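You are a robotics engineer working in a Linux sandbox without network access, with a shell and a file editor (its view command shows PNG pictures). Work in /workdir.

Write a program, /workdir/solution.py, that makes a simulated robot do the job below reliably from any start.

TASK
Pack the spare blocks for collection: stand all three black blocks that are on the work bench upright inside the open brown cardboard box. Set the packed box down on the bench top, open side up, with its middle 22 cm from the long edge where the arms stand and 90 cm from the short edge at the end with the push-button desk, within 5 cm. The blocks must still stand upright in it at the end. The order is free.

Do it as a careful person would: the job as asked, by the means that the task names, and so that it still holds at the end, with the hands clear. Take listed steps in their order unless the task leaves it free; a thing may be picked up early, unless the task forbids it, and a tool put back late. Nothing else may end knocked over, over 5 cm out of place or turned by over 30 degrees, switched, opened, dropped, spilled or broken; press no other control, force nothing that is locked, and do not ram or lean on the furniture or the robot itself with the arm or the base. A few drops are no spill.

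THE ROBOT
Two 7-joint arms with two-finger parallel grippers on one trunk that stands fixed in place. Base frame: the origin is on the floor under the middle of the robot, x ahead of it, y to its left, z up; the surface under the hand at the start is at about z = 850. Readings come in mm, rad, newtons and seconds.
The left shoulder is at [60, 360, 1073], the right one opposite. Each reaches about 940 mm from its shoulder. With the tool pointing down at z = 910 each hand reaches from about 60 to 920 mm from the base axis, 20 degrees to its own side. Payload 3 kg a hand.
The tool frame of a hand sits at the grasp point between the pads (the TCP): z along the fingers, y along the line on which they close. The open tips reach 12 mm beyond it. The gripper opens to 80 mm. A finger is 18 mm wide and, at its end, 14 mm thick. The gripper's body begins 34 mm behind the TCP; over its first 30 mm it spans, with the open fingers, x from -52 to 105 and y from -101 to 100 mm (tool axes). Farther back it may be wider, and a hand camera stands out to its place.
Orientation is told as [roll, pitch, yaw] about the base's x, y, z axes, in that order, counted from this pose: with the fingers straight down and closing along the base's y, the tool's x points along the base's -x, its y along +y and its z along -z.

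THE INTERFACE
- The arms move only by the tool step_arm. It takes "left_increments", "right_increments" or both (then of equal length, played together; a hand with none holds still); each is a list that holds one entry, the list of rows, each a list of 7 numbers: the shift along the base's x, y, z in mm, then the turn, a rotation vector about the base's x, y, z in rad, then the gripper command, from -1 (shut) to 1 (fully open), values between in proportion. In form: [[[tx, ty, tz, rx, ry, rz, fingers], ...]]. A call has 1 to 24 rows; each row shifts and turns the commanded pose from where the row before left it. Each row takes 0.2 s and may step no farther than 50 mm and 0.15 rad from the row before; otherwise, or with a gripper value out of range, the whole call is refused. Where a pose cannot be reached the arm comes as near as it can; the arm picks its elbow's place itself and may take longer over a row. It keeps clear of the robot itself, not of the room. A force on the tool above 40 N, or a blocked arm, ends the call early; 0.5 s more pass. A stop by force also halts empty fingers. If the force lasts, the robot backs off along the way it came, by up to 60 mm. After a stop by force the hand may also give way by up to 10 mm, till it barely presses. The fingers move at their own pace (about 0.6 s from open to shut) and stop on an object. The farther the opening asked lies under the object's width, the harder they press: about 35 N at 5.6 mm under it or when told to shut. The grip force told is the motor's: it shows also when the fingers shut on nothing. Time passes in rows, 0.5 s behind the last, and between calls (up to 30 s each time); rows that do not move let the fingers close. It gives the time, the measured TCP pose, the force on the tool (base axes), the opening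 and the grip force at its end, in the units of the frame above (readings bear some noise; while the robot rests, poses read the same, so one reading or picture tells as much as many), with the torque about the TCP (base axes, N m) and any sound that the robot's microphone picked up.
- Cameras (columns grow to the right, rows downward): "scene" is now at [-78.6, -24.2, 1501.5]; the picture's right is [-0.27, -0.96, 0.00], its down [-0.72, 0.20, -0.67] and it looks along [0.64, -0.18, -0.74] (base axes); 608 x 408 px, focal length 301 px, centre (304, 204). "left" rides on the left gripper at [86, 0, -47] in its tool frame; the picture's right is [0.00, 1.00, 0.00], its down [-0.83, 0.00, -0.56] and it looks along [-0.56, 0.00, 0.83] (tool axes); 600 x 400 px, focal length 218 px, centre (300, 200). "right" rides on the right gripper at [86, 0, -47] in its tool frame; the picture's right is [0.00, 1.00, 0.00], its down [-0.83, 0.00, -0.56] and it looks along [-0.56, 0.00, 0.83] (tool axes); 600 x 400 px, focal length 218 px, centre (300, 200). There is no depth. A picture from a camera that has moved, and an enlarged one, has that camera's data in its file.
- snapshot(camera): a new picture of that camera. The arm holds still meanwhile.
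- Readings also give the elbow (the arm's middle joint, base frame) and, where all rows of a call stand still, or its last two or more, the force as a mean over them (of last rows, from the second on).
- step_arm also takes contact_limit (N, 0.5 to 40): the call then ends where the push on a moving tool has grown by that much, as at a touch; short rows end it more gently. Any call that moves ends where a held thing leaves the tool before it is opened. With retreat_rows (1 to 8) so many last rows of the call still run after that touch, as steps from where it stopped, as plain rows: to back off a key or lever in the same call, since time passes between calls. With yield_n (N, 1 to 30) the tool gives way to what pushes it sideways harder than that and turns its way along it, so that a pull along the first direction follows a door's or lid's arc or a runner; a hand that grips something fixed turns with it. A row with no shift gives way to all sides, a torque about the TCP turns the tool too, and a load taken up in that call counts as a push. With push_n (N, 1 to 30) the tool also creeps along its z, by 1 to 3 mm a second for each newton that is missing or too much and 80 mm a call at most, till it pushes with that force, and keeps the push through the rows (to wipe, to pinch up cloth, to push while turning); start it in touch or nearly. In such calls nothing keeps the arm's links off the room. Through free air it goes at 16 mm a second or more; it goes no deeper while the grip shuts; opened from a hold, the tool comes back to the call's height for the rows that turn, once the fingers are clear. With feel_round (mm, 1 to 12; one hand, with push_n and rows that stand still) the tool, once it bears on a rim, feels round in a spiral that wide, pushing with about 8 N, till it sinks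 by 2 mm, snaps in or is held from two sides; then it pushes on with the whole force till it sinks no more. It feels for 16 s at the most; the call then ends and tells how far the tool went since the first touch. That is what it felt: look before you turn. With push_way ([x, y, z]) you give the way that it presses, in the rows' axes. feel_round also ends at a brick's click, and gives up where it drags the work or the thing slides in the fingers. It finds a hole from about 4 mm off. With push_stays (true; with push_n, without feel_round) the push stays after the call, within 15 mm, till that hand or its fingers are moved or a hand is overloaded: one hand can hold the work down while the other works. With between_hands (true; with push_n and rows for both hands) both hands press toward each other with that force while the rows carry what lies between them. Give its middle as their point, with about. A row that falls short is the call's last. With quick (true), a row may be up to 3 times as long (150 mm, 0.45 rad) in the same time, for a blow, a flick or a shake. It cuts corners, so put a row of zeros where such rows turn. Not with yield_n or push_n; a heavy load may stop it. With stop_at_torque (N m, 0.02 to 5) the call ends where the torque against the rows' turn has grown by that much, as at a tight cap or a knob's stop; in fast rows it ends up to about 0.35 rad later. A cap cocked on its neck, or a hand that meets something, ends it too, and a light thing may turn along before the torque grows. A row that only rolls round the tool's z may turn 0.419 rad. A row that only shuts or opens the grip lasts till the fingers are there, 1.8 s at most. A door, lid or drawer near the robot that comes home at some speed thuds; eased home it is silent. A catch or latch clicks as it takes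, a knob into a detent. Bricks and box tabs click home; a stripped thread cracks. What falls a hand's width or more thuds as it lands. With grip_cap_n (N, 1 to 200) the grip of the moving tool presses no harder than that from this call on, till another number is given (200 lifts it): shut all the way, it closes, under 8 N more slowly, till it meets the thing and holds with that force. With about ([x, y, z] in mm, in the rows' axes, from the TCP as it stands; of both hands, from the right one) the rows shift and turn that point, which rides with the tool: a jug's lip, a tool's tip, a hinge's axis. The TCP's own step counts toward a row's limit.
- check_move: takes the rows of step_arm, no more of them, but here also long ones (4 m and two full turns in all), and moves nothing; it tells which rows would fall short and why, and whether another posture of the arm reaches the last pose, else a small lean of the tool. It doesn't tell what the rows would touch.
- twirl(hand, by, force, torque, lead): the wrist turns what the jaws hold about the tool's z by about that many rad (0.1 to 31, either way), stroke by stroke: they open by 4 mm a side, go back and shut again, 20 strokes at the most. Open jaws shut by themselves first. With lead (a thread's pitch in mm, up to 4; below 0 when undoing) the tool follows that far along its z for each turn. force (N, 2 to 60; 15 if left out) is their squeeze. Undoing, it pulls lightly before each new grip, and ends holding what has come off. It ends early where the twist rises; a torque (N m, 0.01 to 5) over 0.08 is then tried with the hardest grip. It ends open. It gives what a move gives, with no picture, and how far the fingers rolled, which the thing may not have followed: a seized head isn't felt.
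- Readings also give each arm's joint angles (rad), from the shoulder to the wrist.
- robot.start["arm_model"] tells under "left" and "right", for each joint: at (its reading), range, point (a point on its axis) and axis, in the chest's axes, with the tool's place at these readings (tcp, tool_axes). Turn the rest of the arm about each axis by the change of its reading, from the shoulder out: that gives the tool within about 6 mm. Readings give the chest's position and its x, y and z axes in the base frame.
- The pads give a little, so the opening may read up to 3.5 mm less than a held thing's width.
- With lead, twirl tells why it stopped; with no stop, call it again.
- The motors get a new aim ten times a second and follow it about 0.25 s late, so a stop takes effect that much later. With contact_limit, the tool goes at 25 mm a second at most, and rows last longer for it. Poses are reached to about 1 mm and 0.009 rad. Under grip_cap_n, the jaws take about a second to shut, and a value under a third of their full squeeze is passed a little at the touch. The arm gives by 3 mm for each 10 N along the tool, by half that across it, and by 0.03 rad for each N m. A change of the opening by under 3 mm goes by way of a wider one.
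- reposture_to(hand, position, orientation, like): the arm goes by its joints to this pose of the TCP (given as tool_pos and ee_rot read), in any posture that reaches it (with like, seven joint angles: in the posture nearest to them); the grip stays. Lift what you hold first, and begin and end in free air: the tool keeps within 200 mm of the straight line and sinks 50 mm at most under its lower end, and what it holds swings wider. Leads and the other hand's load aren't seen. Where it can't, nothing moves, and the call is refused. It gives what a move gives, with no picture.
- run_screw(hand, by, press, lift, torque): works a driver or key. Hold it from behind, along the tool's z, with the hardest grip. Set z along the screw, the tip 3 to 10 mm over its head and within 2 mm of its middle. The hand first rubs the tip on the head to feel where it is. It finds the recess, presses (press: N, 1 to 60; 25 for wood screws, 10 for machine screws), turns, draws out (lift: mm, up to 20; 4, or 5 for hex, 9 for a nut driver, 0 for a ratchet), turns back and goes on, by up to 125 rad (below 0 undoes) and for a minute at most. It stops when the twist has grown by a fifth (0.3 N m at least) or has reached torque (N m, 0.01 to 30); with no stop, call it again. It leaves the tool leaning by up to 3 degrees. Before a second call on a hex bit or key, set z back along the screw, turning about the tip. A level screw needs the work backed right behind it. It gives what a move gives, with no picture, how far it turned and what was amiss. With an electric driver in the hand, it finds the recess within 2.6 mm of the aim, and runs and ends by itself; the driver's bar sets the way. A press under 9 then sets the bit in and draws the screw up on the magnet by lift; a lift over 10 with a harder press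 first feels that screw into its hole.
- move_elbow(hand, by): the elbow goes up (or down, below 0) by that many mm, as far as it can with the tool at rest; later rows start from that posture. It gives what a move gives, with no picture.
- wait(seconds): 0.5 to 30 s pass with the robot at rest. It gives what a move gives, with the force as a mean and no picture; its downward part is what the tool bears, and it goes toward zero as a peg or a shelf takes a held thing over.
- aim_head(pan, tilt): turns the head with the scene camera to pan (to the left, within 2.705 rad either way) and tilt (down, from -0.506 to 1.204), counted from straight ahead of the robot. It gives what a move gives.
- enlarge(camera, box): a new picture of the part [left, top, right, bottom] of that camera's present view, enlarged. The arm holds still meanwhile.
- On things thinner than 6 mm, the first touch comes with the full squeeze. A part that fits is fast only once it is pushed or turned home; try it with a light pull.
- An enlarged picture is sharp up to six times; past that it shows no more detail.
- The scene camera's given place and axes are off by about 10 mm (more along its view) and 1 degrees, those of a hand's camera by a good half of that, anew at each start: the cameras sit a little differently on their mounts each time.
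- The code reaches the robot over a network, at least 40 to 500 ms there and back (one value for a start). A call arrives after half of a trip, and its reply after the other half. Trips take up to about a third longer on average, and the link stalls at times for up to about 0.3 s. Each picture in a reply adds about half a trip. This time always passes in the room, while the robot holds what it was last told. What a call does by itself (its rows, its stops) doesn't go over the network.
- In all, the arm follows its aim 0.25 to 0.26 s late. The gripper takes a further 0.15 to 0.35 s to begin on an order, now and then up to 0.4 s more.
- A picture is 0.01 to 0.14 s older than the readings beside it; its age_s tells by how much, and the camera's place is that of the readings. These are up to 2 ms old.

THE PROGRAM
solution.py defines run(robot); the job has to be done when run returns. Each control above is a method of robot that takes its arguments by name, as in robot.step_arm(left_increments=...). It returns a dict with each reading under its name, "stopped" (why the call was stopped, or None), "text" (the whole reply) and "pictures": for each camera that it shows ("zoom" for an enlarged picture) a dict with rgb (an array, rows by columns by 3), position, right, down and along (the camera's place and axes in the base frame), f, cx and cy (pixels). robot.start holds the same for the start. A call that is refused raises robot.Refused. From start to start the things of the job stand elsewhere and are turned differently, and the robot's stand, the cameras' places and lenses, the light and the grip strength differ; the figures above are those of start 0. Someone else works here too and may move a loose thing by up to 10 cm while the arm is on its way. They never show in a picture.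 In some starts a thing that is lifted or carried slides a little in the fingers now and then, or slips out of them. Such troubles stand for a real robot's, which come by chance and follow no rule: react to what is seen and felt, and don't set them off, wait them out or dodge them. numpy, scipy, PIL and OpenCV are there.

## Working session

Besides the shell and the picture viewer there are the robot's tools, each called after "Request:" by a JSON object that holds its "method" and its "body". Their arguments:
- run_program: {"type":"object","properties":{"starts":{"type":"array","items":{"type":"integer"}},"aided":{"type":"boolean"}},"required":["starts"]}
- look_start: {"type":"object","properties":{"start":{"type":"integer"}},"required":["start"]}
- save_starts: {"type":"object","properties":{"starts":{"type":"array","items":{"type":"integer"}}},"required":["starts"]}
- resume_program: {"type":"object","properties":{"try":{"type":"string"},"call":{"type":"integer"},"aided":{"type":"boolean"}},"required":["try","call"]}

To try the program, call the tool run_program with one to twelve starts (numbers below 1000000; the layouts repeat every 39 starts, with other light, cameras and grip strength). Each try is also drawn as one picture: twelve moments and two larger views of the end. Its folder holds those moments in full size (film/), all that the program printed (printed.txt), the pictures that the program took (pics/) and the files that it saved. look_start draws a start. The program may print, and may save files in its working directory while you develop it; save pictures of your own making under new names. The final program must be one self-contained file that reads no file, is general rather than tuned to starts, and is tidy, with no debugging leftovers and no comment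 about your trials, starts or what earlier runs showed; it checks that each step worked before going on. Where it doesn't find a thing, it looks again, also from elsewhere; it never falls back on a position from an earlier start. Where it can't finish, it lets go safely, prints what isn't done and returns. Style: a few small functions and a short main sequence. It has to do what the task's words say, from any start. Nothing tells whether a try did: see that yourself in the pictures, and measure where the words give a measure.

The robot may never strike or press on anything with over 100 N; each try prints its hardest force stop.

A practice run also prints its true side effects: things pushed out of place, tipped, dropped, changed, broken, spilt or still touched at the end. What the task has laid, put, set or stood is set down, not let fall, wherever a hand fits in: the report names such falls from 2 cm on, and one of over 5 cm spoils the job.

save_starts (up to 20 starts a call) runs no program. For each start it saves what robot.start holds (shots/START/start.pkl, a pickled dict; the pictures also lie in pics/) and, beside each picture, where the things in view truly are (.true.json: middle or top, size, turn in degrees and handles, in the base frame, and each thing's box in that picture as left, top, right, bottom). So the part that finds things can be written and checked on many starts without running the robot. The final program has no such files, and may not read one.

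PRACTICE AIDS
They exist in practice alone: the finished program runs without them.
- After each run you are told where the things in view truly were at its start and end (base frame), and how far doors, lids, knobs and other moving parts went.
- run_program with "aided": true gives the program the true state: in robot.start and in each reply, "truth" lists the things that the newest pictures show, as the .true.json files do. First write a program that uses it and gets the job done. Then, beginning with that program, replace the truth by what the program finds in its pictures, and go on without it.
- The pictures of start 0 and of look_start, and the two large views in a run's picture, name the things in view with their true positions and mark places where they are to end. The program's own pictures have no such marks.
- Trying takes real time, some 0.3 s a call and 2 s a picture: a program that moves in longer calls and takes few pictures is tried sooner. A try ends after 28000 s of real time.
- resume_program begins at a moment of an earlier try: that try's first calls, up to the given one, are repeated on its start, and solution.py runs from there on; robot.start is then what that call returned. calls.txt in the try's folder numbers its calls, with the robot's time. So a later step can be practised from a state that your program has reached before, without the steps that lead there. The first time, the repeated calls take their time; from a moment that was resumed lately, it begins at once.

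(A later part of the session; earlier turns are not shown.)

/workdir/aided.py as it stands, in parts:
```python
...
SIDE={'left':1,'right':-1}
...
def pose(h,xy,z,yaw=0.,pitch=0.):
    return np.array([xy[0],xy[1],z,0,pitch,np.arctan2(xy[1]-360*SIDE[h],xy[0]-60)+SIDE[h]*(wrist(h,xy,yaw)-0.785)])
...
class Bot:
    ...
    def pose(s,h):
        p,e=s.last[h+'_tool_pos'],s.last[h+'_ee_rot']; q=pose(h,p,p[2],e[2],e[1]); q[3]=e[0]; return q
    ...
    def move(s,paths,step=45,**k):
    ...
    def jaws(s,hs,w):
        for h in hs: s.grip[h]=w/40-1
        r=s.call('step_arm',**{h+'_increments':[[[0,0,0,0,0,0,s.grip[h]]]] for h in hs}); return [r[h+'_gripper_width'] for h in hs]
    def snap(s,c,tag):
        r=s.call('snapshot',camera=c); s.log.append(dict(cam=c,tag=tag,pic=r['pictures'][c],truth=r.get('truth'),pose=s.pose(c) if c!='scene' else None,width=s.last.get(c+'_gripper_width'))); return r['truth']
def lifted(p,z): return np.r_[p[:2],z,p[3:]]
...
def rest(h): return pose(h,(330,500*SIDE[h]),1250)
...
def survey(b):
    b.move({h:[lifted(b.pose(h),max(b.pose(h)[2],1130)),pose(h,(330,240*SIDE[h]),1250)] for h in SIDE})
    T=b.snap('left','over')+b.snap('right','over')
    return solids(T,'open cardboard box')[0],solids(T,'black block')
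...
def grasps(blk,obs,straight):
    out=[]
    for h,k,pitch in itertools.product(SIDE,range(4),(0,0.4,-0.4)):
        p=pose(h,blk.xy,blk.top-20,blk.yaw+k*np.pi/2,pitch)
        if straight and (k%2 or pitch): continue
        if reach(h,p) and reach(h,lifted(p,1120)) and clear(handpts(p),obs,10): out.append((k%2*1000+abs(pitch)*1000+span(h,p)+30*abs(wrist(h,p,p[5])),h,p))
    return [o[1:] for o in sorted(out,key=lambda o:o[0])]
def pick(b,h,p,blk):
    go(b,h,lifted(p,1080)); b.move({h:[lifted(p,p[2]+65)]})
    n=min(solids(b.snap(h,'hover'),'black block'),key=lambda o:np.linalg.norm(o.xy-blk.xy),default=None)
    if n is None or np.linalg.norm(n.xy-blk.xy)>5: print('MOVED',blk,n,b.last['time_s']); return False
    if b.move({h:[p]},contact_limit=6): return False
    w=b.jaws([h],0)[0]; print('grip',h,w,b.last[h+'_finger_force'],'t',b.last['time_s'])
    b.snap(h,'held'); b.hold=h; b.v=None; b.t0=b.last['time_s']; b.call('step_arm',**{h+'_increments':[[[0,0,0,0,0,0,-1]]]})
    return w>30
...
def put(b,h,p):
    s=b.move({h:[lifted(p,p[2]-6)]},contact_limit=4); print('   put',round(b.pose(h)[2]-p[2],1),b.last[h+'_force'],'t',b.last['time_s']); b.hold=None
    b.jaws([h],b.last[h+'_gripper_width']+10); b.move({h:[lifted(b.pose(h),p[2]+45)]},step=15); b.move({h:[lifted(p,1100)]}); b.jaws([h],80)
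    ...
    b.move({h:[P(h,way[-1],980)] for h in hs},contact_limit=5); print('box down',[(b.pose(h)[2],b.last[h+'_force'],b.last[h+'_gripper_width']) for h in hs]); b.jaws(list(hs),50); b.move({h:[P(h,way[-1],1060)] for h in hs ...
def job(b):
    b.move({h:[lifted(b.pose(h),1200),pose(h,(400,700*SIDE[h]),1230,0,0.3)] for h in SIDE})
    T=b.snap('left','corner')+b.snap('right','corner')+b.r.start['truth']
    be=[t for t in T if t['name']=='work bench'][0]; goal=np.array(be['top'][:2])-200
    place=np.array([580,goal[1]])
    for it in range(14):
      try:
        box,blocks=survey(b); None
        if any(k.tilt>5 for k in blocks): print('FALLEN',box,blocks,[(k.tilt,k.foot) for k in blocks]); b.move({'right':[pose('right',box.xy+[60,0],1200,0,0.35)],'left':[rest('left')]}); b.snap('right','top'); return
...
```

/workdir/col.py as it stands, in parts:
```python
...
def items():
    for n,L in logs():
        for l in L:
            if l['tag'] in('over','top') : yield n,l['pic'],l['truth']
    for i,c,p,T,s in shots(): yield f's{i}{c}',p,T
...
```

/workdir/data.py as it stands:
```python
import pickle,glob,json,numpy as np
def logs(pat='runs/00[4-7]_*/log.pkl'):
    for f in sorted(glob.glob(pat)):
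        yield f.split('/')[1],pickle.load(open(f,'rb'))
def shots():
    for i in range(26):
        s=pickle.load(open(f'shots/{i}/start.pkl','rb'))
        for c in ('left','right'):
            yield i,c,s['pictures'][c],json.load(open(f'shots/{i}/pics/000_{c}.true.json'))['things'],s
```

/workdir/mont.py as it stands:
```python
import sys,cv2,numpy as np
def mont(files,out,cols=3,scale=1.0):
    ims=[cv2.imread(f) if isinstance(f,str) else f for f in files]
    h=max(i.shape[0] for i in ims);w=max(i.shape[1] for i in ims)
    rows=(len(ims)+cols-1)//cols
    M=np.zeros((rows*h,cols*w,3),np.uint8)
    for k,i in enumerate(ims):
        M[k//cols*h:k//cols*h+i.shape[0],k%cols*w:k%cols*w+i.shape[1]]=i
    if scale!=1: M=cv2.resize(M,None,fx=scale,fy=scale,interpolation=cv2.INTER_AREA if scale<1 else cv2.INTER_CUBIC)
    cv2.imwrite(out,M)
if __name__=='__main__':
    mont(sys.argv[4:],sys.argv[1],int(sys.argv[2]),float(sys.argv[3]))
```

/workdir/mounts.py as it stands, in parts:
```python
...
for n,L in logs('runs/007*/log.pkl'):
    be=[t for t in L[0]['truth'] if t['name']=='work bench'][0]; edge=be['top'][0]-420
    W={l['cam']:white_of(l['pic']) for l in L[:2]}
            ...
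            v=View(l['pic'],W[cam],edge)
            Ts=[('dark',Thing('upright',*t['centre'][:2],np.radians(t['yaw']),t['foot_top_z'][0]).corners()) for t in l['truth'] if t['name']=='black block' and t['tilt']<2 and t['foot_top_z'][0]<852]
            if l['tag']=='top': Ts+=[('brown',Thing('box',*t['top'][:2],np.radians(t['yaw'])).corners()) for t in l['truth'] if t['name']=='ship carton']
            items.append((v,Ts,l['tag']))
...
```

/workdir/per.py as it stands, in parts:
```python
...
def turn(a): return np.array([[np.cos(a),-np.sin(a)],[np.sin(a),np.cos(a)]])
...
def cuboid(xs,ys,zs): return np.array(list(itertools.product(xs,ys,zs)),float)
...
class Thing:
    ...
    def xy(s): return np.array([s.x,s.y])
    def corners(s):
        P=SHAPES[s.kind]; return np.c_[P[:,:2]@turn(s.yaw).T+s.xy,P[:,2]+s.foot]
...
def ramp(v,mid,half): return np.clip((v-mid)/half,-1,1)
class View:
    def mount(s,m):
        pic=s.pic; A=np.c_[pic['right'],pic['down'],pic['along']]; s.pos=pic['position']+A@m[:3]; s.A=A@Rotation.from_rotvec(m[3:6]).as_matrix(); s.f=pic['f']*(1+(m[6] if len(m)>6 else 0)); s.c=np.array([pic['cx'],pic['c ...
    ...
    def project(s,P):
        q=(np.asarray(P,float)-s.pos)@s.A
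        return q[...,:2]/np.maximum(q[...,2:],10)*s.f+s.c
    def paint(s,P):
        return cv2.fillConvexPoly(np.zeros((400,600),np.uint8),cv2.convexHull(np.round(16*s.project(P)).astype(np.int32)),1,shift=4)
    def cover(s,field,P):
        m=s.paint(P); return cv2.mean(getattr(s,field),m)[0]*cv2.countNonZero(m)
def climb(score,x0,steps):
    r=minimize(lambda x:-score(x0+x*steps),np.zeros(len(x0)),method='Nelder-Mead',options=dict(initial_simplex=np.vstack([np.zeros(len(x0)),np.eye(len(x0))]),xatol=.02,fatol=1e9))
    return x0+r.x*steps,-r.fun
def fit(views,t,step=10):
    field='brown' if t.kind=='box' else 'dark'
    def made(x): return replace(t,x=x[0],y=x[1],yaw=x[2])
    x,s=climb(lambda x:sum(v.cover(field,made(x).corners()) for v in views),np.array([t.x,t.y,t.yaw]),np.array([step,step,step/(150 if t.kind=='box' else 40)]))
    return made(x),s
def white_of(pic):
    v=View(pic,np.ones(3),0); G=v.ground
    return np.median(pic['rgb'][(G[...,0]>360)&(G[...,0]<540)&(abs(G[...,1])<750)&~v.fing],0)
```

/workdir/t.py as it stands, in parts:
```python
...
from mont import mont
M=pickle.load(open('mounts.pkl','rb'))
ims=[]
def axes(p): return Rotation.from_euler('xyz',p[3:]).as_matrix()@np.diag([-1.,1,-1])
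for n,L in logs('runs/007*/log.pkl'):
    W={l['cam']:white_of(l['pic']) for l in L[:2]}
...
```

View /workdir/v/m.png

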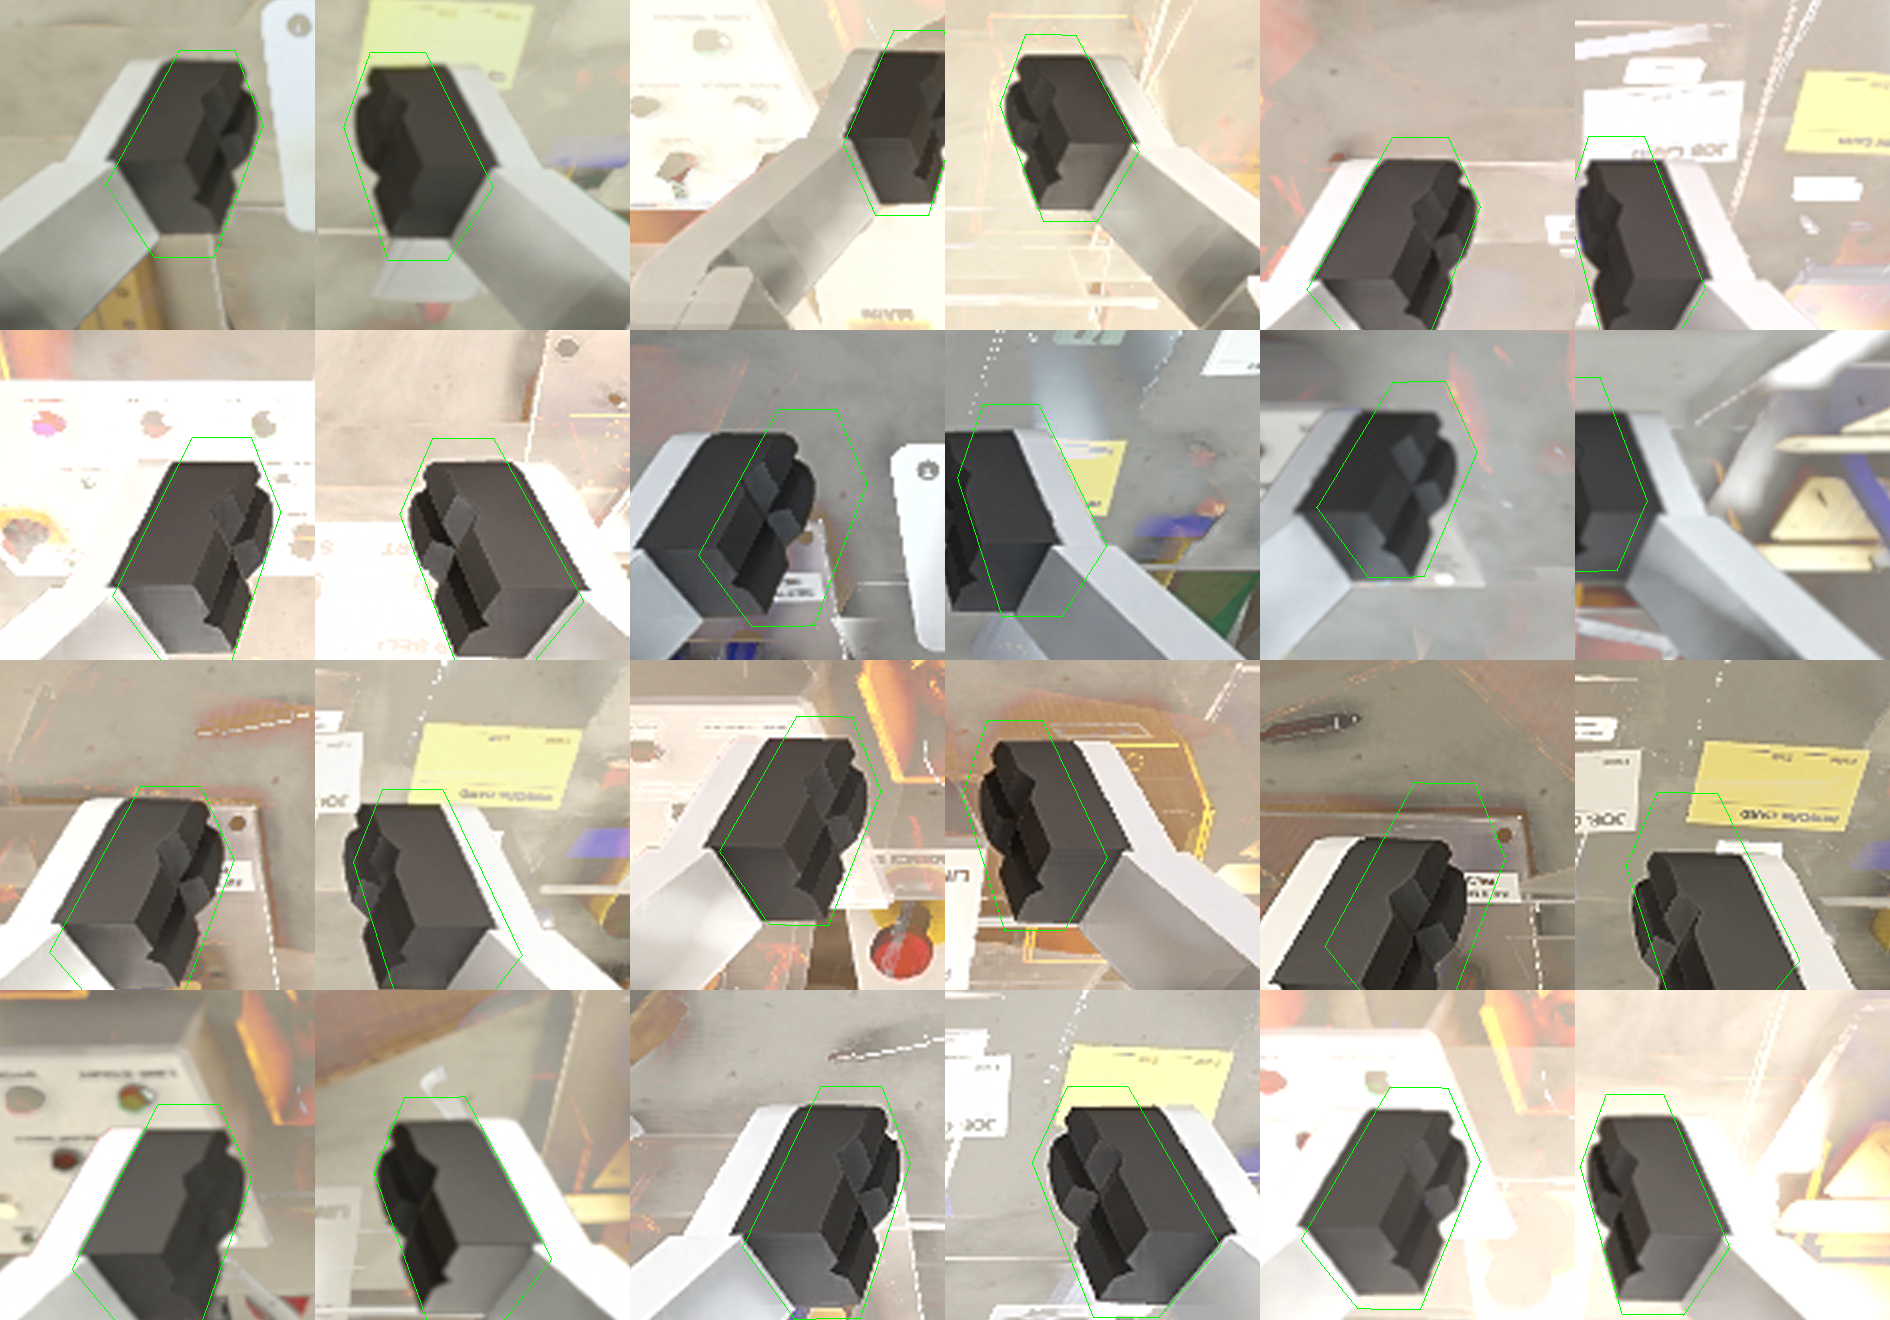

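```bash
cd /workdir && cat > padcal.py <<'EOF'
from data import *
from per import *
from mont import mont
np.set_printoptions(suppress=True,linewidth=200)
M=pickle.load(open('mounts.pkl','rb'))
CAM=np.array([86,0,-47.3]); CA=np.array([[0,1,0],[-.8266,0,-.5627],[-.5627,0,.8266]]).T
def padfit(pics,white,pad):
    mx=np.max([p['rgb'] for p in pics],0)
    v=View(dict(pics[0],rgb=mx,position=CAM,right=CA[:,0],down=CA[:,1],along=CA[:,2]),white,0)
    v.pad=ramp(v.light,.52,-.12)
    def score(x):
        v.mount(np.r_[x[:3],0,0,x[3]]); return sum(v.cover('pad',pad*[1,s,1]) for s in(1,-1))
    x=np.zeros(4)
    for k in(1,.3): x,s=climb(score,x,k*np.r_[4,4,4,.02])
    score(x)
    return np.r_[x[:3],0,0,x[3]],s/sum(v.paint(pad*[1,s,1]).sum() for s in(1,-1)),v
D=[]
for n,L in logs('runs/007*/log.pkl'):
    be=[t for t in L[0]['truth'] if t['name']=='work bench'][0]; edge=be['top'][0]-420
    W={l['cam']:white_of(l['pic']) for l in L[:2]}
    st=pickle.load(open(f"shots/{n.split('start')[1]}/start.pkl",'rb'))
    for cam in W:
        D.append((n,cam,[st['pictures'][cam]]+[l['pic'] for l in L[:4] if l['cam']==cam],W[cam],edge,[l for l in L if l['cam']==cam and l['tag'] in('top','hover')]))
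if __name__=='__main__':
  for pad in (cuboid((-9,9),(40,48),(-8.5,8.5)),cuboid((-8.5,8.5),(40.3,48.3),(-8.3,8.3))):
    E=[];ims=[]
    for n,cam,pics,w,edge,ls in D:
        m,q,v=padfit(pics,w,pad); errs=[]
        im=v.rgb[...,::-1].copy()
        for s in(1,-1): cv2.polylines(im,[cv2.convexHull(np.round(16*v.project(pad*[1,s,1])).astype(np.int32))],True,(0,255,0),1,shift=4)
        ims.append(im[230:380,100:500])
        for l in ls:
            v=View(l['pic'],w,edge,m); p=l['pose']
            if l['tag']=='hover':
                t=min([t for t in l['truth'] if t['name']=='black block'],key=lambda t:np.linalg.norm(np.array(t['centre'][:2])-p[:2])); T=Thing('upright',*t['centre'][:2],np.radians(t['yaw']))
            else:
                t=[t for t in l['truth'] if t['name']=='ship carton'][0]; T=Thing('box',*t['top'][:2],np.radians(t['yaw']))
            F,s=fit([v],replace(T,x=T.x+6,y=T.y-5,yaw=T.yaw+.05)); F,s=fit([v],F,3)
            e=np.r_[((F.xy-T.xy)@turn(p[5])),np.degrees(F.yaw-T.yaw)]; errs.append((l['tag'][0],e.round(1).tolist())); E.append(np.r_[l['tag']=='top',e])
        print(n,cam,m[:3].round(1),np.degrees(m[5]).round(2),'true',M[n,cam][:3].round(1),np.degrees(M[n,cam][3:]).round(1),round(q,2),errs)
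    E=np.array(E)
    for k in(0,1): print(k,E[E[:,0]==k,1:].mean(0).round(1),E[E[:,0]==k,1:].std(0).round(1))
  mont(ims,'v/m.png',3,1.5)
EOF
time python3 padcal.py
```

```text
007_start1 left [ 0.9  6.4 -3.2] -0.68 true [ 1.5  3.4 -2.7] [-0.2 -0.1 -0.2] 0.76 [('h', [4.2, -0.1, -0.1])]
007_start1 right [ -6.7   5.5 -13.5] -0.79 true [ -5.3   3.8 -12.9] [ 0.2 -0.5 -0.2] 0.78 [('h', [4.6, -0.3, 0.9]), ('h', [4.3, -0.4, 1.1]), ('t', [1.9, 0.8, 0.5]), ('t', [1.9, 1.4, 0.5]), ('h', [0.2, 10.6, 20.2]), ('t', [2.1, 1.3, 0.4]), ('h', [3.2, 0.6, 1.3]), ('t', [2.4, 0.5, 0.8])]
007_start2 left [ 7.4 -6.9 -2.4] 0.05 true [ 7.4 -5.8 -3. ] [ 1.1  0.1 -0. ] 0.47 [('h', [6.0, -0.6, 0.5]), ('t', [3.9, -0.4, -0.1]), ('h', [4.3, 0.1, 0.5]), ('t', [4.3, -0.4, -0.1]), ('t', [4.0, -0.3, -0.0])]
007_start2 right [-2.9  0.1  4.9] 0.7 true [-1.9 -1.7  4.3] [ 0.1 -0.9  0.2] 0.61 [('h', [4.5, 0.5, -0.2]), ('h', [3.5, 1.1, 0.1]), ('h', [3.5, 1.0, -0.1]), ('t', [1.9, 4.7, 0.0])]
007_start25 left [10.3  1.5  0.2] -0.89 true [ 3.4 -0.1 -1.4] [-0.2  1.1  0.1] 0.52 []
007_start25 right [11.   2.  -5.8] -1.42 true [11.1  2.1 -8.2] [-0.3  0.3  0.4] 0.52 [('h', [1.7, 0.1, 2.4]), ('h', [0.1, -1.4, 4.0])]
007_start3 left [ 4.3 -3.1  1.2] -0.41 true [ 3.  -4.3  4.1] [ 0.1  0.1 -0.1] 0.21 [('h', [3.1, 0.3, -0.7])]
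007_start3 right [2.8 5.1 0.2] -0.48 true [ 3.6  2.8 -2.8] [ 0.1 -0.2 -0.1] 0.66 [('h', [6.7, -0.4, 0.5]), ('h', [3.0, 0.7, 2.8]), ('h', [6.9, 0.2, 0.4]), ('t', [1.1, -2.6, 0.3])]
007_start4 left [  3.8 -12.4  -2.4] 0.55 true [ 1.5 -3.   4.2] [ 0.8 -0.  -0.7] 0.01 [('h', [-7.8, 2.3, -0.2])]
007_start4 right [ 0.6 -1.4  3.6] 0.25 true [ 0.1 -1.8  5.3] [0.1 0.2 0.6] 0.57 [('h', [4.9, 0.0, 1.3]), ('t', [-2.0, -1.8, -0.3])]
007_start5 left [-3.9  2.7  6.6] 0.21 true [-4.7 -0.5  5. ] [-0.1  0.3 -0.1] 0.56 [('h', [4.5, 0.2, 0.1]), ('h', [4.5, 0.3, -0.2]), ('h', [3.3, 0.4, -0.3])]
007_start5 right [ 6.3 -0.1  1.1] -0.75 true [ 5.7 -2.8  1.1] [-0.1  0.5 -0.7] 0.65 [('h', [3.5, -0.5, 0.2]), ('t', [1.9, -2.1, -0.2]), ('t', [1.8, -2.6, -0.3]), ('t', [1.8, -2.3, -0.1]), ('h', [4.8, -0.7, 0.1]), ('t', [2.5, -1.7, 0.1])]
0 [3.4 0.6 1.5] [2.9 2.2 4.1]
1 [ 2.1 -0.4  0.1] [1.5 2.  0.3]
007_start1 left [ 1.   6.3 -3.4] -0.56 true [ 1.5  3.4 -2.7] [-0.2 -0.1 -0.2] 0.84 [('h', [4.0, -0.0, -0.2])]
007_start1 right [ -6.9   5.1 -13.6] -1.01 true [ -5.3   3.8 -12.9] [ 0.2 -0.5 -0.2] 0.84 [('h', [4.2, -0.3, 1.1]), ('h', [3.8, -0.7, 1.6]), ('t', [1.6, 0.8, 0.7]), ('t', [1.7, 0.6, 0.5]), ('h', [-0.7, 10.6, 21.0]), ('t', [1.6, 0.8, 0.6]), ('h', [3.6, 0.4, 1.5]), ('t', [1.9, -0.0, 1.0])]
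007_start2 left [ 7.5 -7.5 -2.8] 0.06 true [ 7.4 -5.8 -3. ] [ 1.1  0.1 -0. ] 0.52 [('h', [5.3, -0.4, 0.6]), ('t', [3.3, -0.2, -0.1]), ('h', [4.6, 0.1, 0.2]), ('t', [3.3, -0.2, 0.1]), ('t', [3.3, -0.1, -0.0])]
007_start2 right [-3.1  0.2  4.4] 0.54 true [-1.9 -1.7  4.3] [ 0.1 -0.9  0.2] 0.68 [('h', [3.7, 0.5, 0.1]), ('h', [3.5, 0.8, 0.6]), ('h', [3.6, 0.9, 0.0]), ('t', [1.8, 4.1, 0.3])]
007_start25 left [10.8  1.3 -0.3] -0.52 true [ 3.4 -0.1 -1.4] [-0.2  1.1  0.1] 0.59 []
007_start25 right [11.   1.6 -6. ] -1.59 true [11.1  2.1 -8.2] [-0.3  0.3  0.4] 0.58 [('h', [0.3, 0.1, 2.7]), ('h', [0.1, -1.5, 3.0])]
007_start3 left [ 4.6 -3.4  1. ] -0.01 true [ 3.  -4.3  4.1] [ 0.1  0.1 -0.1] 0.27 [('h', [2.7, 0.4, -1.2])]
007_start3 right [ 3.   4.8 -0.1] -0.47 true [ 3.6  2.8 -2.8] [ 0.1 -0.2 -0.1] 0.72 [('h', [6.5, -0.2, 0.4]), ('h', [2.8, 0.3, 1.7]), ('h', [6.7, 0.5, 0.4]), ('t', [0.8, -2.9, 0.4])]
007_start4 left [  4.6 -10.4   1.1] -0.3 true [ 1.5 -3.   4.2] [ 0.8 -0.  -0.7] 0.04 [('h', [-4.8, 3.3, 1.1])]
007_start4 right [ 0.7 -1.3  3.6] 0.24 true [ 0.1 -1.8  5.3] [0.1 0.2 0.6] 0.64 [('h', [4.1, -0.1, 0.8]), ('t', [-1.3, -1.8, -0.1])]
007_start5 left [-3.9  2.5  6.5] 0.16 true [-4.7 -0.5  5. ] [-0.1  0.3 -0.1] 0.6 [('h', [4.5, 0.2, -0.1]), ('h', [4.3, 0.3, -0.2]), ('h', [3.0, 0.3, -0.8])]
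007_start5 right [ 6.3 -0.4  1.1] -0.82 true [ 5.7 -2.8  1.1] [-0.1  0.5 -0.7] 0.71 [('h', [2.5, -0.5, 0.5]), ('t', [1.4, -2.4, -0.2]), ('t', [1.6, -2.6, -0.2]), ('t', [1.6, -2.5, -0.3]), ('h', [3.6, -0.8, 0.3]), ('t', [2.2, -1.8, 0.2])]
0 [3.1 0.6 1.5] [2.4 2.3 4.3]
1 [ 1.8 -0.6  0.2] [1.1 1.9 0.4]
real	0m14.058s
user	0m9.080s
sys	0m4.173s
```

View /workdir/v/m.png

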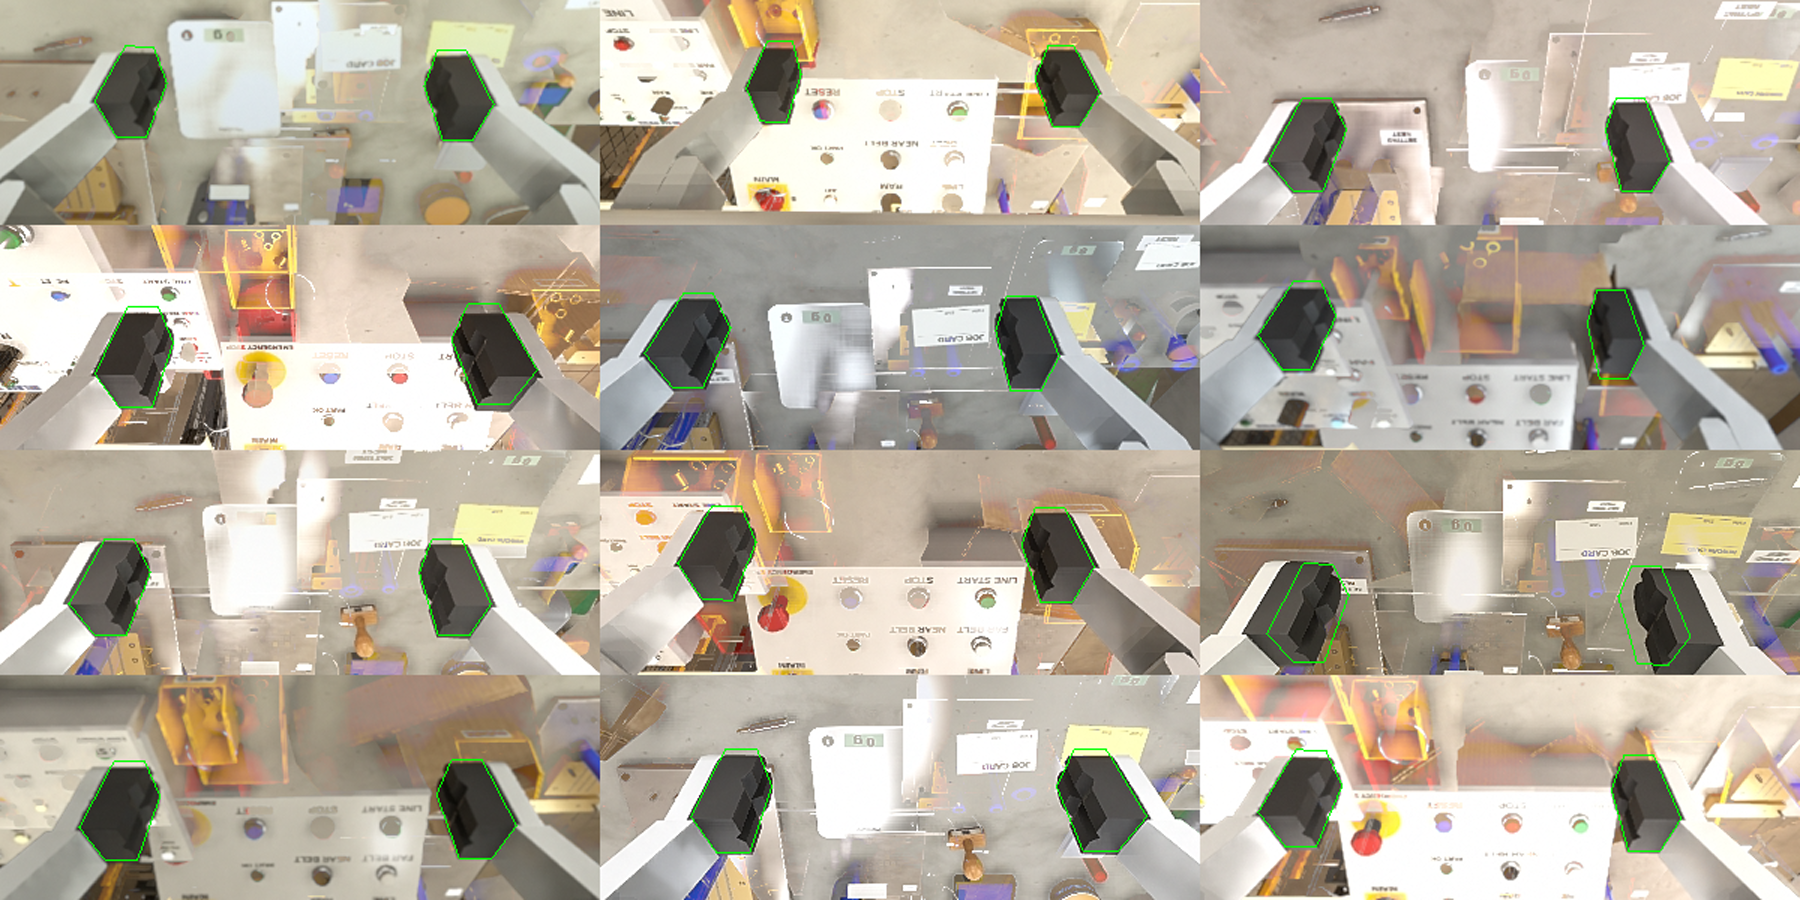

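```bash
cd /workdir && cat > padcal2.py <<'EOF'
from padcal import *
def padview(pics,white):
    mx=np.max([p['rgb'] for p in pics],0)
    v=View(dict(pics[0],rgb=mx,position=CAM,right=CA[:,0],down=CA[:,1],along=CA[:,2]),white,0)
    level=np.percentile(v.light[240:370,110:490],6)
    v.pad=ramp(v.light/level,1.55,-.3); v.level=level
    return v
def shape(a): return np.vstack([cuboid((-a[0],a[0]),(a[1],a[2]),(a[3],a[4])),cuboid((-a[5],a[5]),(a[1],a[2]),(a[6],))])
def sc(v,pad,x):
    v.mount(np.r_[x[:3],0,0,0]); return sum(v.cover('pad',pad*[1,s,1]) for s in(1,-1))
def pf(v,pad,x=np.zeros(3)):
    for k in(1,.3): x,s=climb(lambda x:sc(v,pad,x),x,k*np.r_[4,4,4])
    sc(v,pad,x); return x,s/sum(v.paint(pad*[1,s,1]).sum() for s in(1,-1))
V=[padview(d[2],d[3]) for d in D]
def evaluate(pad,verbose=True):
    E=[];ims=[]
    for pv,(n,cam,pics,w,edge,ls) in zip(V,D):
        m,q=pf(pv,pad); errs=[]; m=np.r_[m,0,0,0]
        im=pv.rgb[...,::-1].copy()
        for s in(1,-1): cv2.polylines(im,[cv2.convexHull(np.round(16*pv.project(pad*[1,s,1])).astype(np.int32))],True,(0,255,0),1,shift=4)
        ims.append(im[230:380,100:500])
        for l in ls:
            v=View(l['pic'],w,edge,m); p=l['pose']
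            if l['tag']=='hover':
                t=min([t for t in l['truth'] if t['name']=='black block'],key=lambda t:np.linalg.norm(np.array(t['centre'][:2])-p[:2])); T=Thing('upright',*t['centre'][:2],np.radians(t['yaw']))
            else:
                t=[t for t in l['truth'] if t['name']=='ship carton'][0]; T=Thing('box',*t['top'][:2],np.radians(t['yaw']))
            F,s=fit([v],replace(T,x=T.x+6,y=T.y-5,yaw=T.yaw+.05)); F,s=fit([v],F,3)
            e=np.r_[((F.xy-T.xy)@turn(p[5])),np.degrees(F.yaw-T.yaw)]; errs.append((l['tag'][0],e.round(1).tolist())); E.append(np.r_[l['tag']=='top',e])
        if verbose: print(n,cam,m[:3].round(1),'true',M[n,cam][:3].round(1),round(pv.level,2),round(q,2),errs)
    E=np.array(E)
    for k in(0,1): print(k,np.median(E[E[:,0]==k,1:],0).round(1),E[E[:,0]==k,1:].std(0).round(1))
    mont(ims,'v/m.png',3,1.5)
if __name__=='__main__':
    a=np.array([8.7,40.3,48.5,-8.3,5,5,9])
    for it in range(3):
        X=[pf(v,shape(a))[0] for v in V]
        a,s=climb(lambda a:sum(sc(v,shape(a),x) for v,x in zip(V,X)),a,np.ones(7)); print(a.round(1),s,np.mean(X,0))
    evaluate(shape(a))
EOF
time python3 padcal2.py
```

```text
[ 8.9 40.2 48.4 -8.2  5.5  5.   8.6] 49353.320357908844 [ 3.04900522  0.42927943 -0.10042511]
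[ 8.9 40.2 48.4 -8.3  5.5  5.   8.5] 49495.62652768532 [ 3.04586631  0.47650117 -0.14174742]
[ 8.9 40.2 48.4 -8.3  5.5  5.   8.5] 49461.99706399802 [ 3.06255279  0.53579314 -0.09941067]
007_start1 left [ 1.5  6.3 -3.3] true [ 1.5  3.4 -2.7] 0.39 0.92 [('h', [4.0, 0.3, -0.8])]
007_start1 right [ -6.1   5.  -14. ] true [ -5.3   3.8 -12.9] 0.41 0.93 [('h', [4.0, 0.3, -0.2]), ('h', [4.6, -0.2, -0.3]), ('t', [1.3, 2.8, -0.1]), ('t', [1.3, 2.9, -0.2]), ('h', [0.4, 10.9, 18.6]), ('t', [1.4, 2.9, -0.3]), ('h', [2.7, 0.7, -0.1]), ('t', [2.0, 2.3, 0.0])]
007_start2 left [ 7.4 -7.1 -2.6] true [ 7.4 -5.8 -3. ] 0.48 0.97 [('h', [5.9, -0.6, 0.2]), ('t', [3.7, -0.4, -0.1]), ('h', [5.1, 0.0, 0.2]), ('t', [3.9, -0.3, 0.1]), ('t', [3.8, -0.3, 0.0])]
007_start2 right [-3.5  0.1  4.2] true [-1.9 -1.7  4.3] 0.3 0.61 [('h', [4.1, 0.3, 0.7]), ('h', [3.3, 0.5, 0.5]), ('h', [4.1, 0.6, 0.4]), ('t', [1.5, 3.1, 0.7])]
007_start25 left [11.2  1.8 -0.5] true [ 3.4 -0.1 -1.4] 0.44 0.95 []
007_start25 right [11.9  3.3 -5.5] true [11.1  2.1 -8.2] 0.46 0.94 [('h', [3.7, 0.8, 0.9]), ('h', [1.8, -0.0, 2.5])]
007_start3 left [ 4.6 -3.   1.4] true [ 3.  -4.3  4.1] 0.52 0.98 [('h', [4.0, 0.5, -1.4])]
007_start3 right [ 3.2  5.  -0.1] true [ 3.6  2.8 -2.8] 0.38 0.9 [('h', [5.8, -0.0, 0.1]), ('h', [2.6, 0.2, 0.6]), ('h', [6.8, 0.5, -0.0]), ('t', [1.7, -3.1, -0.1])]
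007_start4 left [ 3.2 -5.8  8.5] true [ 1.5 -3.   4.2] 0.55 0.95 [('h', [2.7, 1.0, -0.5])]
007_start4 right [ 0.3 -1.3  3.6] true [ 0.1 -1.8  5.3] 0.43 0.9 [('h', [4.7, -0.1, 1.9]), ('t', [-2.6, -2.0, 0.3])]
007_start5 left [-4.1  2.3  6.3] true [-4.7 -0.5  5. ] 0.43 0.95 [('h', [4.3, 0.0, 0.2]), ('h', [4.1, 0.1, 0.0]), ('h', [2.7, 0.2, -0.6])]
007_start5 right [ 7.  -0.2  0.8] true [ 5.7 -2.8  1.1] 0.35 0.8 [('h', [3.2, -0.2, -0.6]), ('t', [1.5, -0.9, -0.8]), ('t', [1.5, -1.1, -0.9]), ('t', [1.4, -0.9, -0.8]), ('h', [4.5, -0.3, -0.5]), ('t', [2.2, 0.1, -0.7])]
0 [4.  0.2 0.1] [1.4 2.2 3.8]
1 [ 1.5 -0.3 -0.1] [1.5 2.  0.4]
real	0m12.279s
user	0m10.096s
sys	0m2.205s
```

```bash
cd /workdir && cat > t.py <<'EOF'
from padcal2 import *
import per
pad=shape([8.9,40.2,48.4,-8.3,5.5,5,8.5])
for dz in (0,1.5,3):
    print('dz',dz); evaluate(pad+[0,0,dz],False)
ims=[]
pad=pad+[0,0,1.5]
for pv,(n,cam,pics,w,edge,ls) in zip(V,D):
    m=np.r_[pf(pv,pad)[0],0,0,0]
    for l in ls:
        if l['tag']!='hover': continue
        v=View(l['pic'],w,edge,m); p=l['pose']
        t=min([t for t in l['truth'] if t['name']=='black block'],key=lambda t:np.linalg.norm(np.array(t['centre'][:2])-p[:2])); T=Thing('upright',*t['centre'][:2],np.radians(t['yaw']))
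        k=2; im=cv2.resize(np.clip(255*(v.rgb[...,::-1]/255.)**.6,0,255).astype(np.uint8),None,fx=k,fy=k,interpolation=cv2.INTER_CUBIC)
        cv2.polylines(im,[cv2.convexHull(np.round(16*((v.project(T.corners())+.5)*k-.5)).astype(np.int32))],True,(0,255,0),1,shift=4)
        ims.append(im[90*k:300*k,240*k:360*k])
mont(ims,'v/m.png',8,1)
EOF
python3 t.py
```

```text
dz 0
0 [3.7 0.2 0.3] [1.4 2.2 3.8]
1 [ 1.5 -0.3 -0.2] [1.4 2.  0.4]
dz 1.5
0 [3.2 0.1 0.3] [1.2 2.3 4.1]
1 [ 1.4 -0.3 -0.2] [1.5 1.8 0.4]
dz 3
0 [2.2 0.3 0.4] [1.  2.2 4.2]
1 [ 1.4 -0.4 -0.2] [1.5 1.9 0.5]
```

View /workdir/v/m.png

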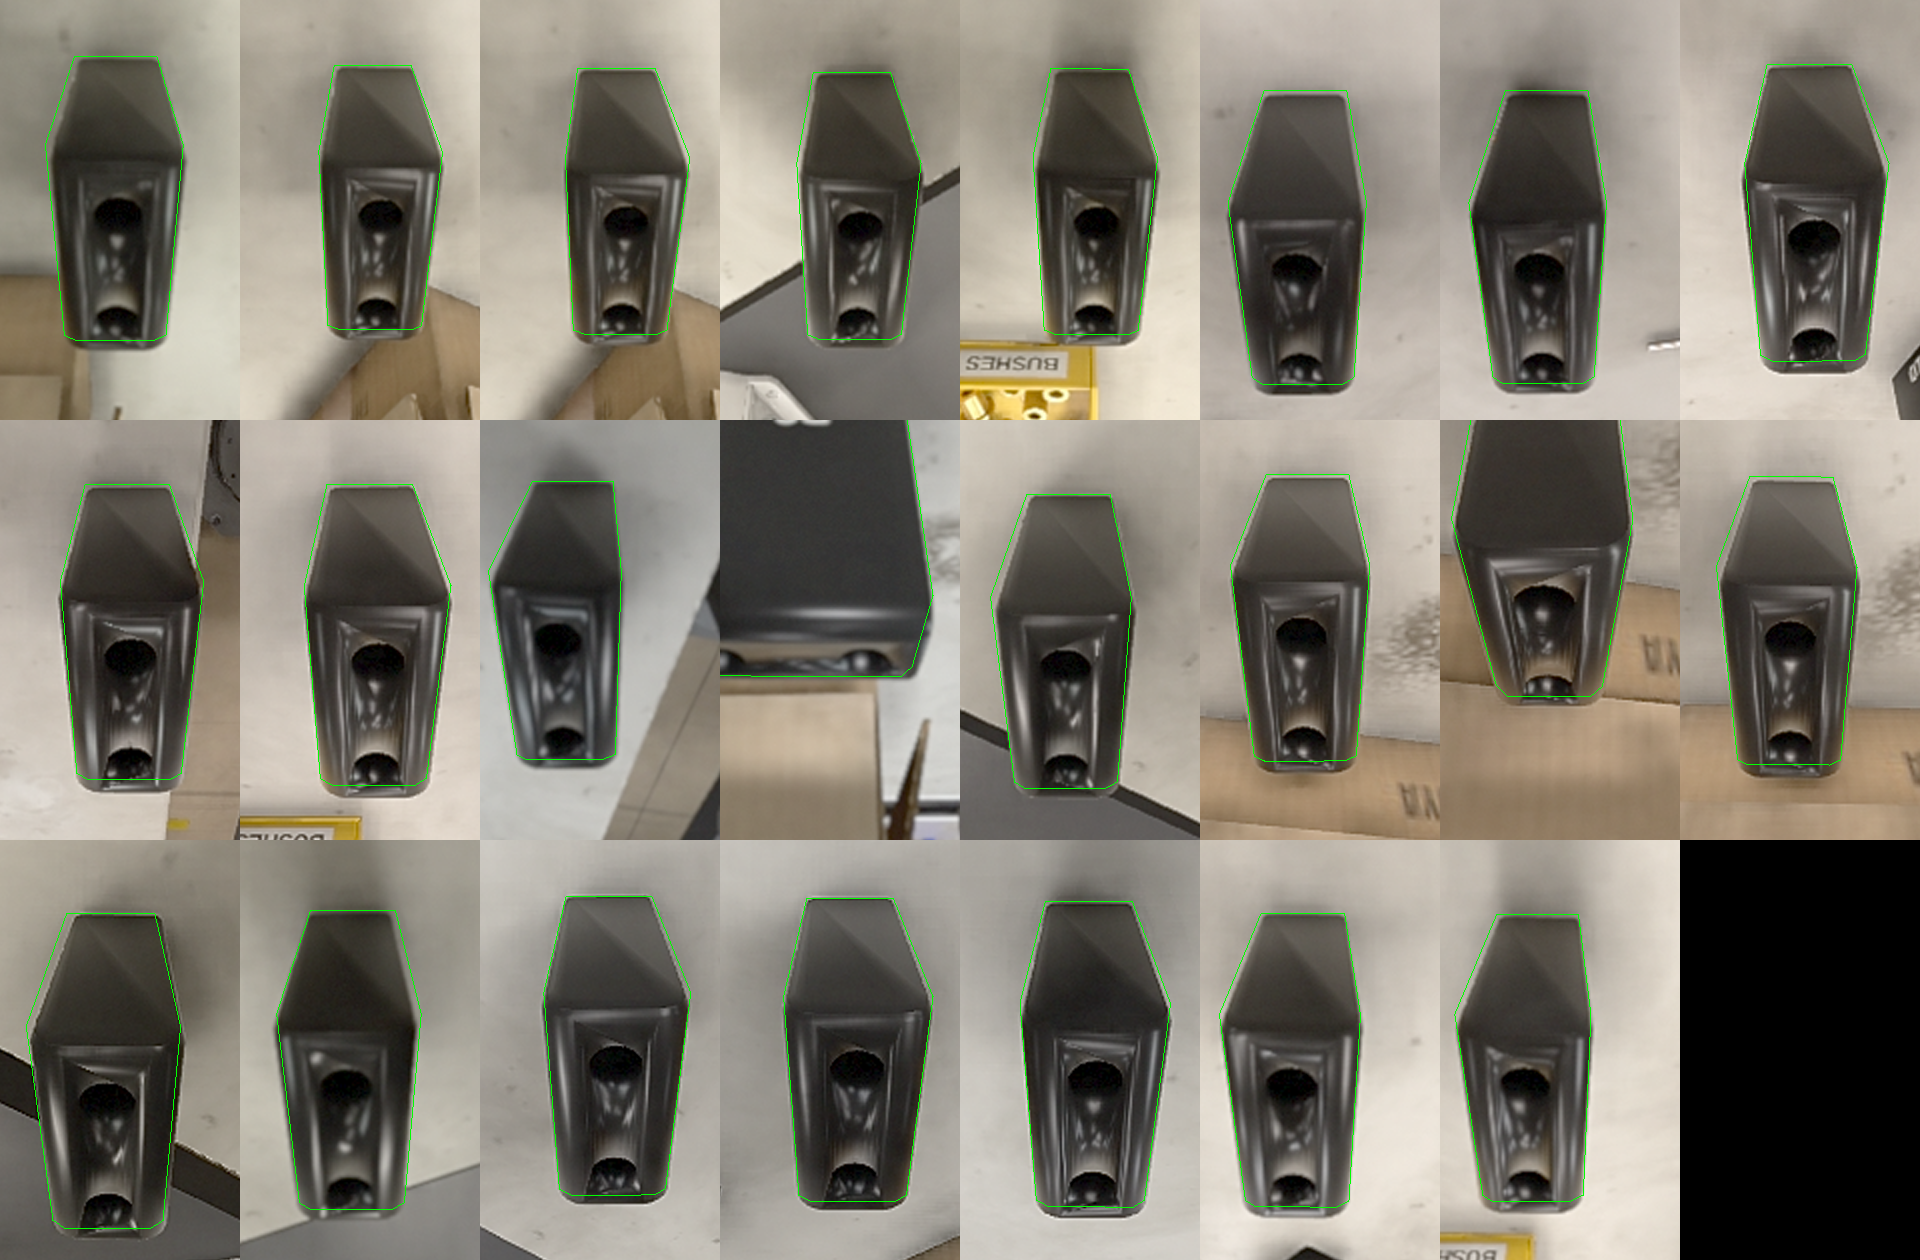

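```bash
cd /workdir && python3 - <<'EOF'
s=open('aided.py').read()
s=s[:s.index('def job(b):')]
s+='''
def can(b,h,poses):
    Q=np.vstack([b.aim[h],poses]); Q=np.vstack([Q[:1]]+[np.linspace(a,c,5)[1:] for a,c in zip(Q,Q[1:])]); R=Rotation.from_euler('xyz',Q[:,3:])
    r=b.r.check_move(**{h+'_increments':[np.c_[np.diff(Q[:,:3],axis=0),(R[1:]*R[:-1].inv()).as_rotvec(),np.ones(len(Q)-1)].tolist()]})
    return r
def blk(b,h,near):
    T=[t for t in b.snap(h,'x') if t['name']=='black block']; t=min(T,key=lambda t:np.linalg.norm(np.array(t['centre'][:2])-near)); return t
def dragto(b,h,t,off,way,yaw,n,w,pitch=0,dyaw=0):
    c=np.array(t['centre'][:2]); p=pose(h,c+off,t['foot_top_z'][1]+8,yaw,pitch)
    b.move({h:[lifted(b.pose(h),1060),lifted(p,1060)]}); b.jaws([h],w); b.move({h:[lifted(p,985)]}); b.move({h:[p-[0,0,5,0,0,0]]},contact_limit=4); p=b.pose(h); b.aim[h]=p
    b.move({h:[p+[0,0,0.01,0,0,0]]},push_n=n,push_way=[0,0,-1]); b.aim[h]=b.pose(h); f0=b.last[h+'_force']
    b.move({h:[b.pose(h)+np.r_[way,0,0,0,dyaw]]},step=6,push_n=n,push_way=[0,0,-1]); f=b.last[h+'_force']; b.aim[h]=b.pose(h); q=b.pose(h)
    b.move({h:[lifted(b.pose(h),1060)]}); u=blk(b,h,c); bx=[x for x in b.log[-1]['truth'] if x['name']=='ship carton']
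    print('drag',n,w,way,dyaw,'z',p[2].round(),f0,f,'hand',(q-p).round(2),'block',np.array(u['centre'])-t['centre'],u['yaw'],t['yaw'],u['tilt'],bx and (bx[0]['top'],bx[0]['yaw'])); return u
def job(b):
    b.move({h:[lifted(b.pose(h),1200),rest(h)] for h in SIDE})
    h='right'
    for x,y in itertools.product((400,500),(-750,-650,-550,-450,-350,-250)):
        row=''
        for a in np.radians(np.arange(-180,180,30)):
            p=pose(h,(x,y),875,a,np.pi/4); q=pose(h,(x,y),926,a,-np.pi/4)
            r=can(b,h,[lifted(p,1080),p,lifted(p,950),lifted(q,950),q,lifted(q,1100)]); row+=' .' if r.get(h+' hand would fall short') else ' O'
        print(x,y,row)
    print({k:v for k,v in r.items() if k!='pictures'})
    box,blocks=survey(b); print(box,blocks)
    k=min(blocks,key=lambda k:k.xy[1]); h,p=grasps(k,[box],True)[0]; pick(b,h,p,k)
    q=pose(h,(450,-450),p[2],0); b.move({h:[lifted(p,970),lifted(q,970)]}); put(b,h,q)
    b.jaws([h],0); b.move({h:[pose(h,(450,-400),1100,0),pose(h,(450,-400),945,0)]}); b.move({h:[pose(h,(450,-490),945,0)]},step=5)
    t=blk(b,h,[450,-480]); print(t)
    for n,w,way in ((5,0,[40,0]),(12,0,[-40,0]),(25,0,[0,40]),(12,30,[0,-40])): t=dragto(b,h,t,np.zeros(2),way,0,n,w)
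    t=dragto(b,h,t,np.zeros(2),[0,0],0,15,60,dyaw=0.6)
    t=dragto(b,h,t,np.array([25,0]),[0,50],0,12,0)
    t=dragto(b,h,t,np.array([-20,0]),[-50,0],0,12,0,pitch=-0.4)
def run(robot):
    np.set_printoptions(suppress=True,linewidth=250); b=Bot(robot)
    try: job(b)
    finally: print(' '*1500)
'''
open('solution.py','w').write(s)
EOF
```

```text
(no output)
```

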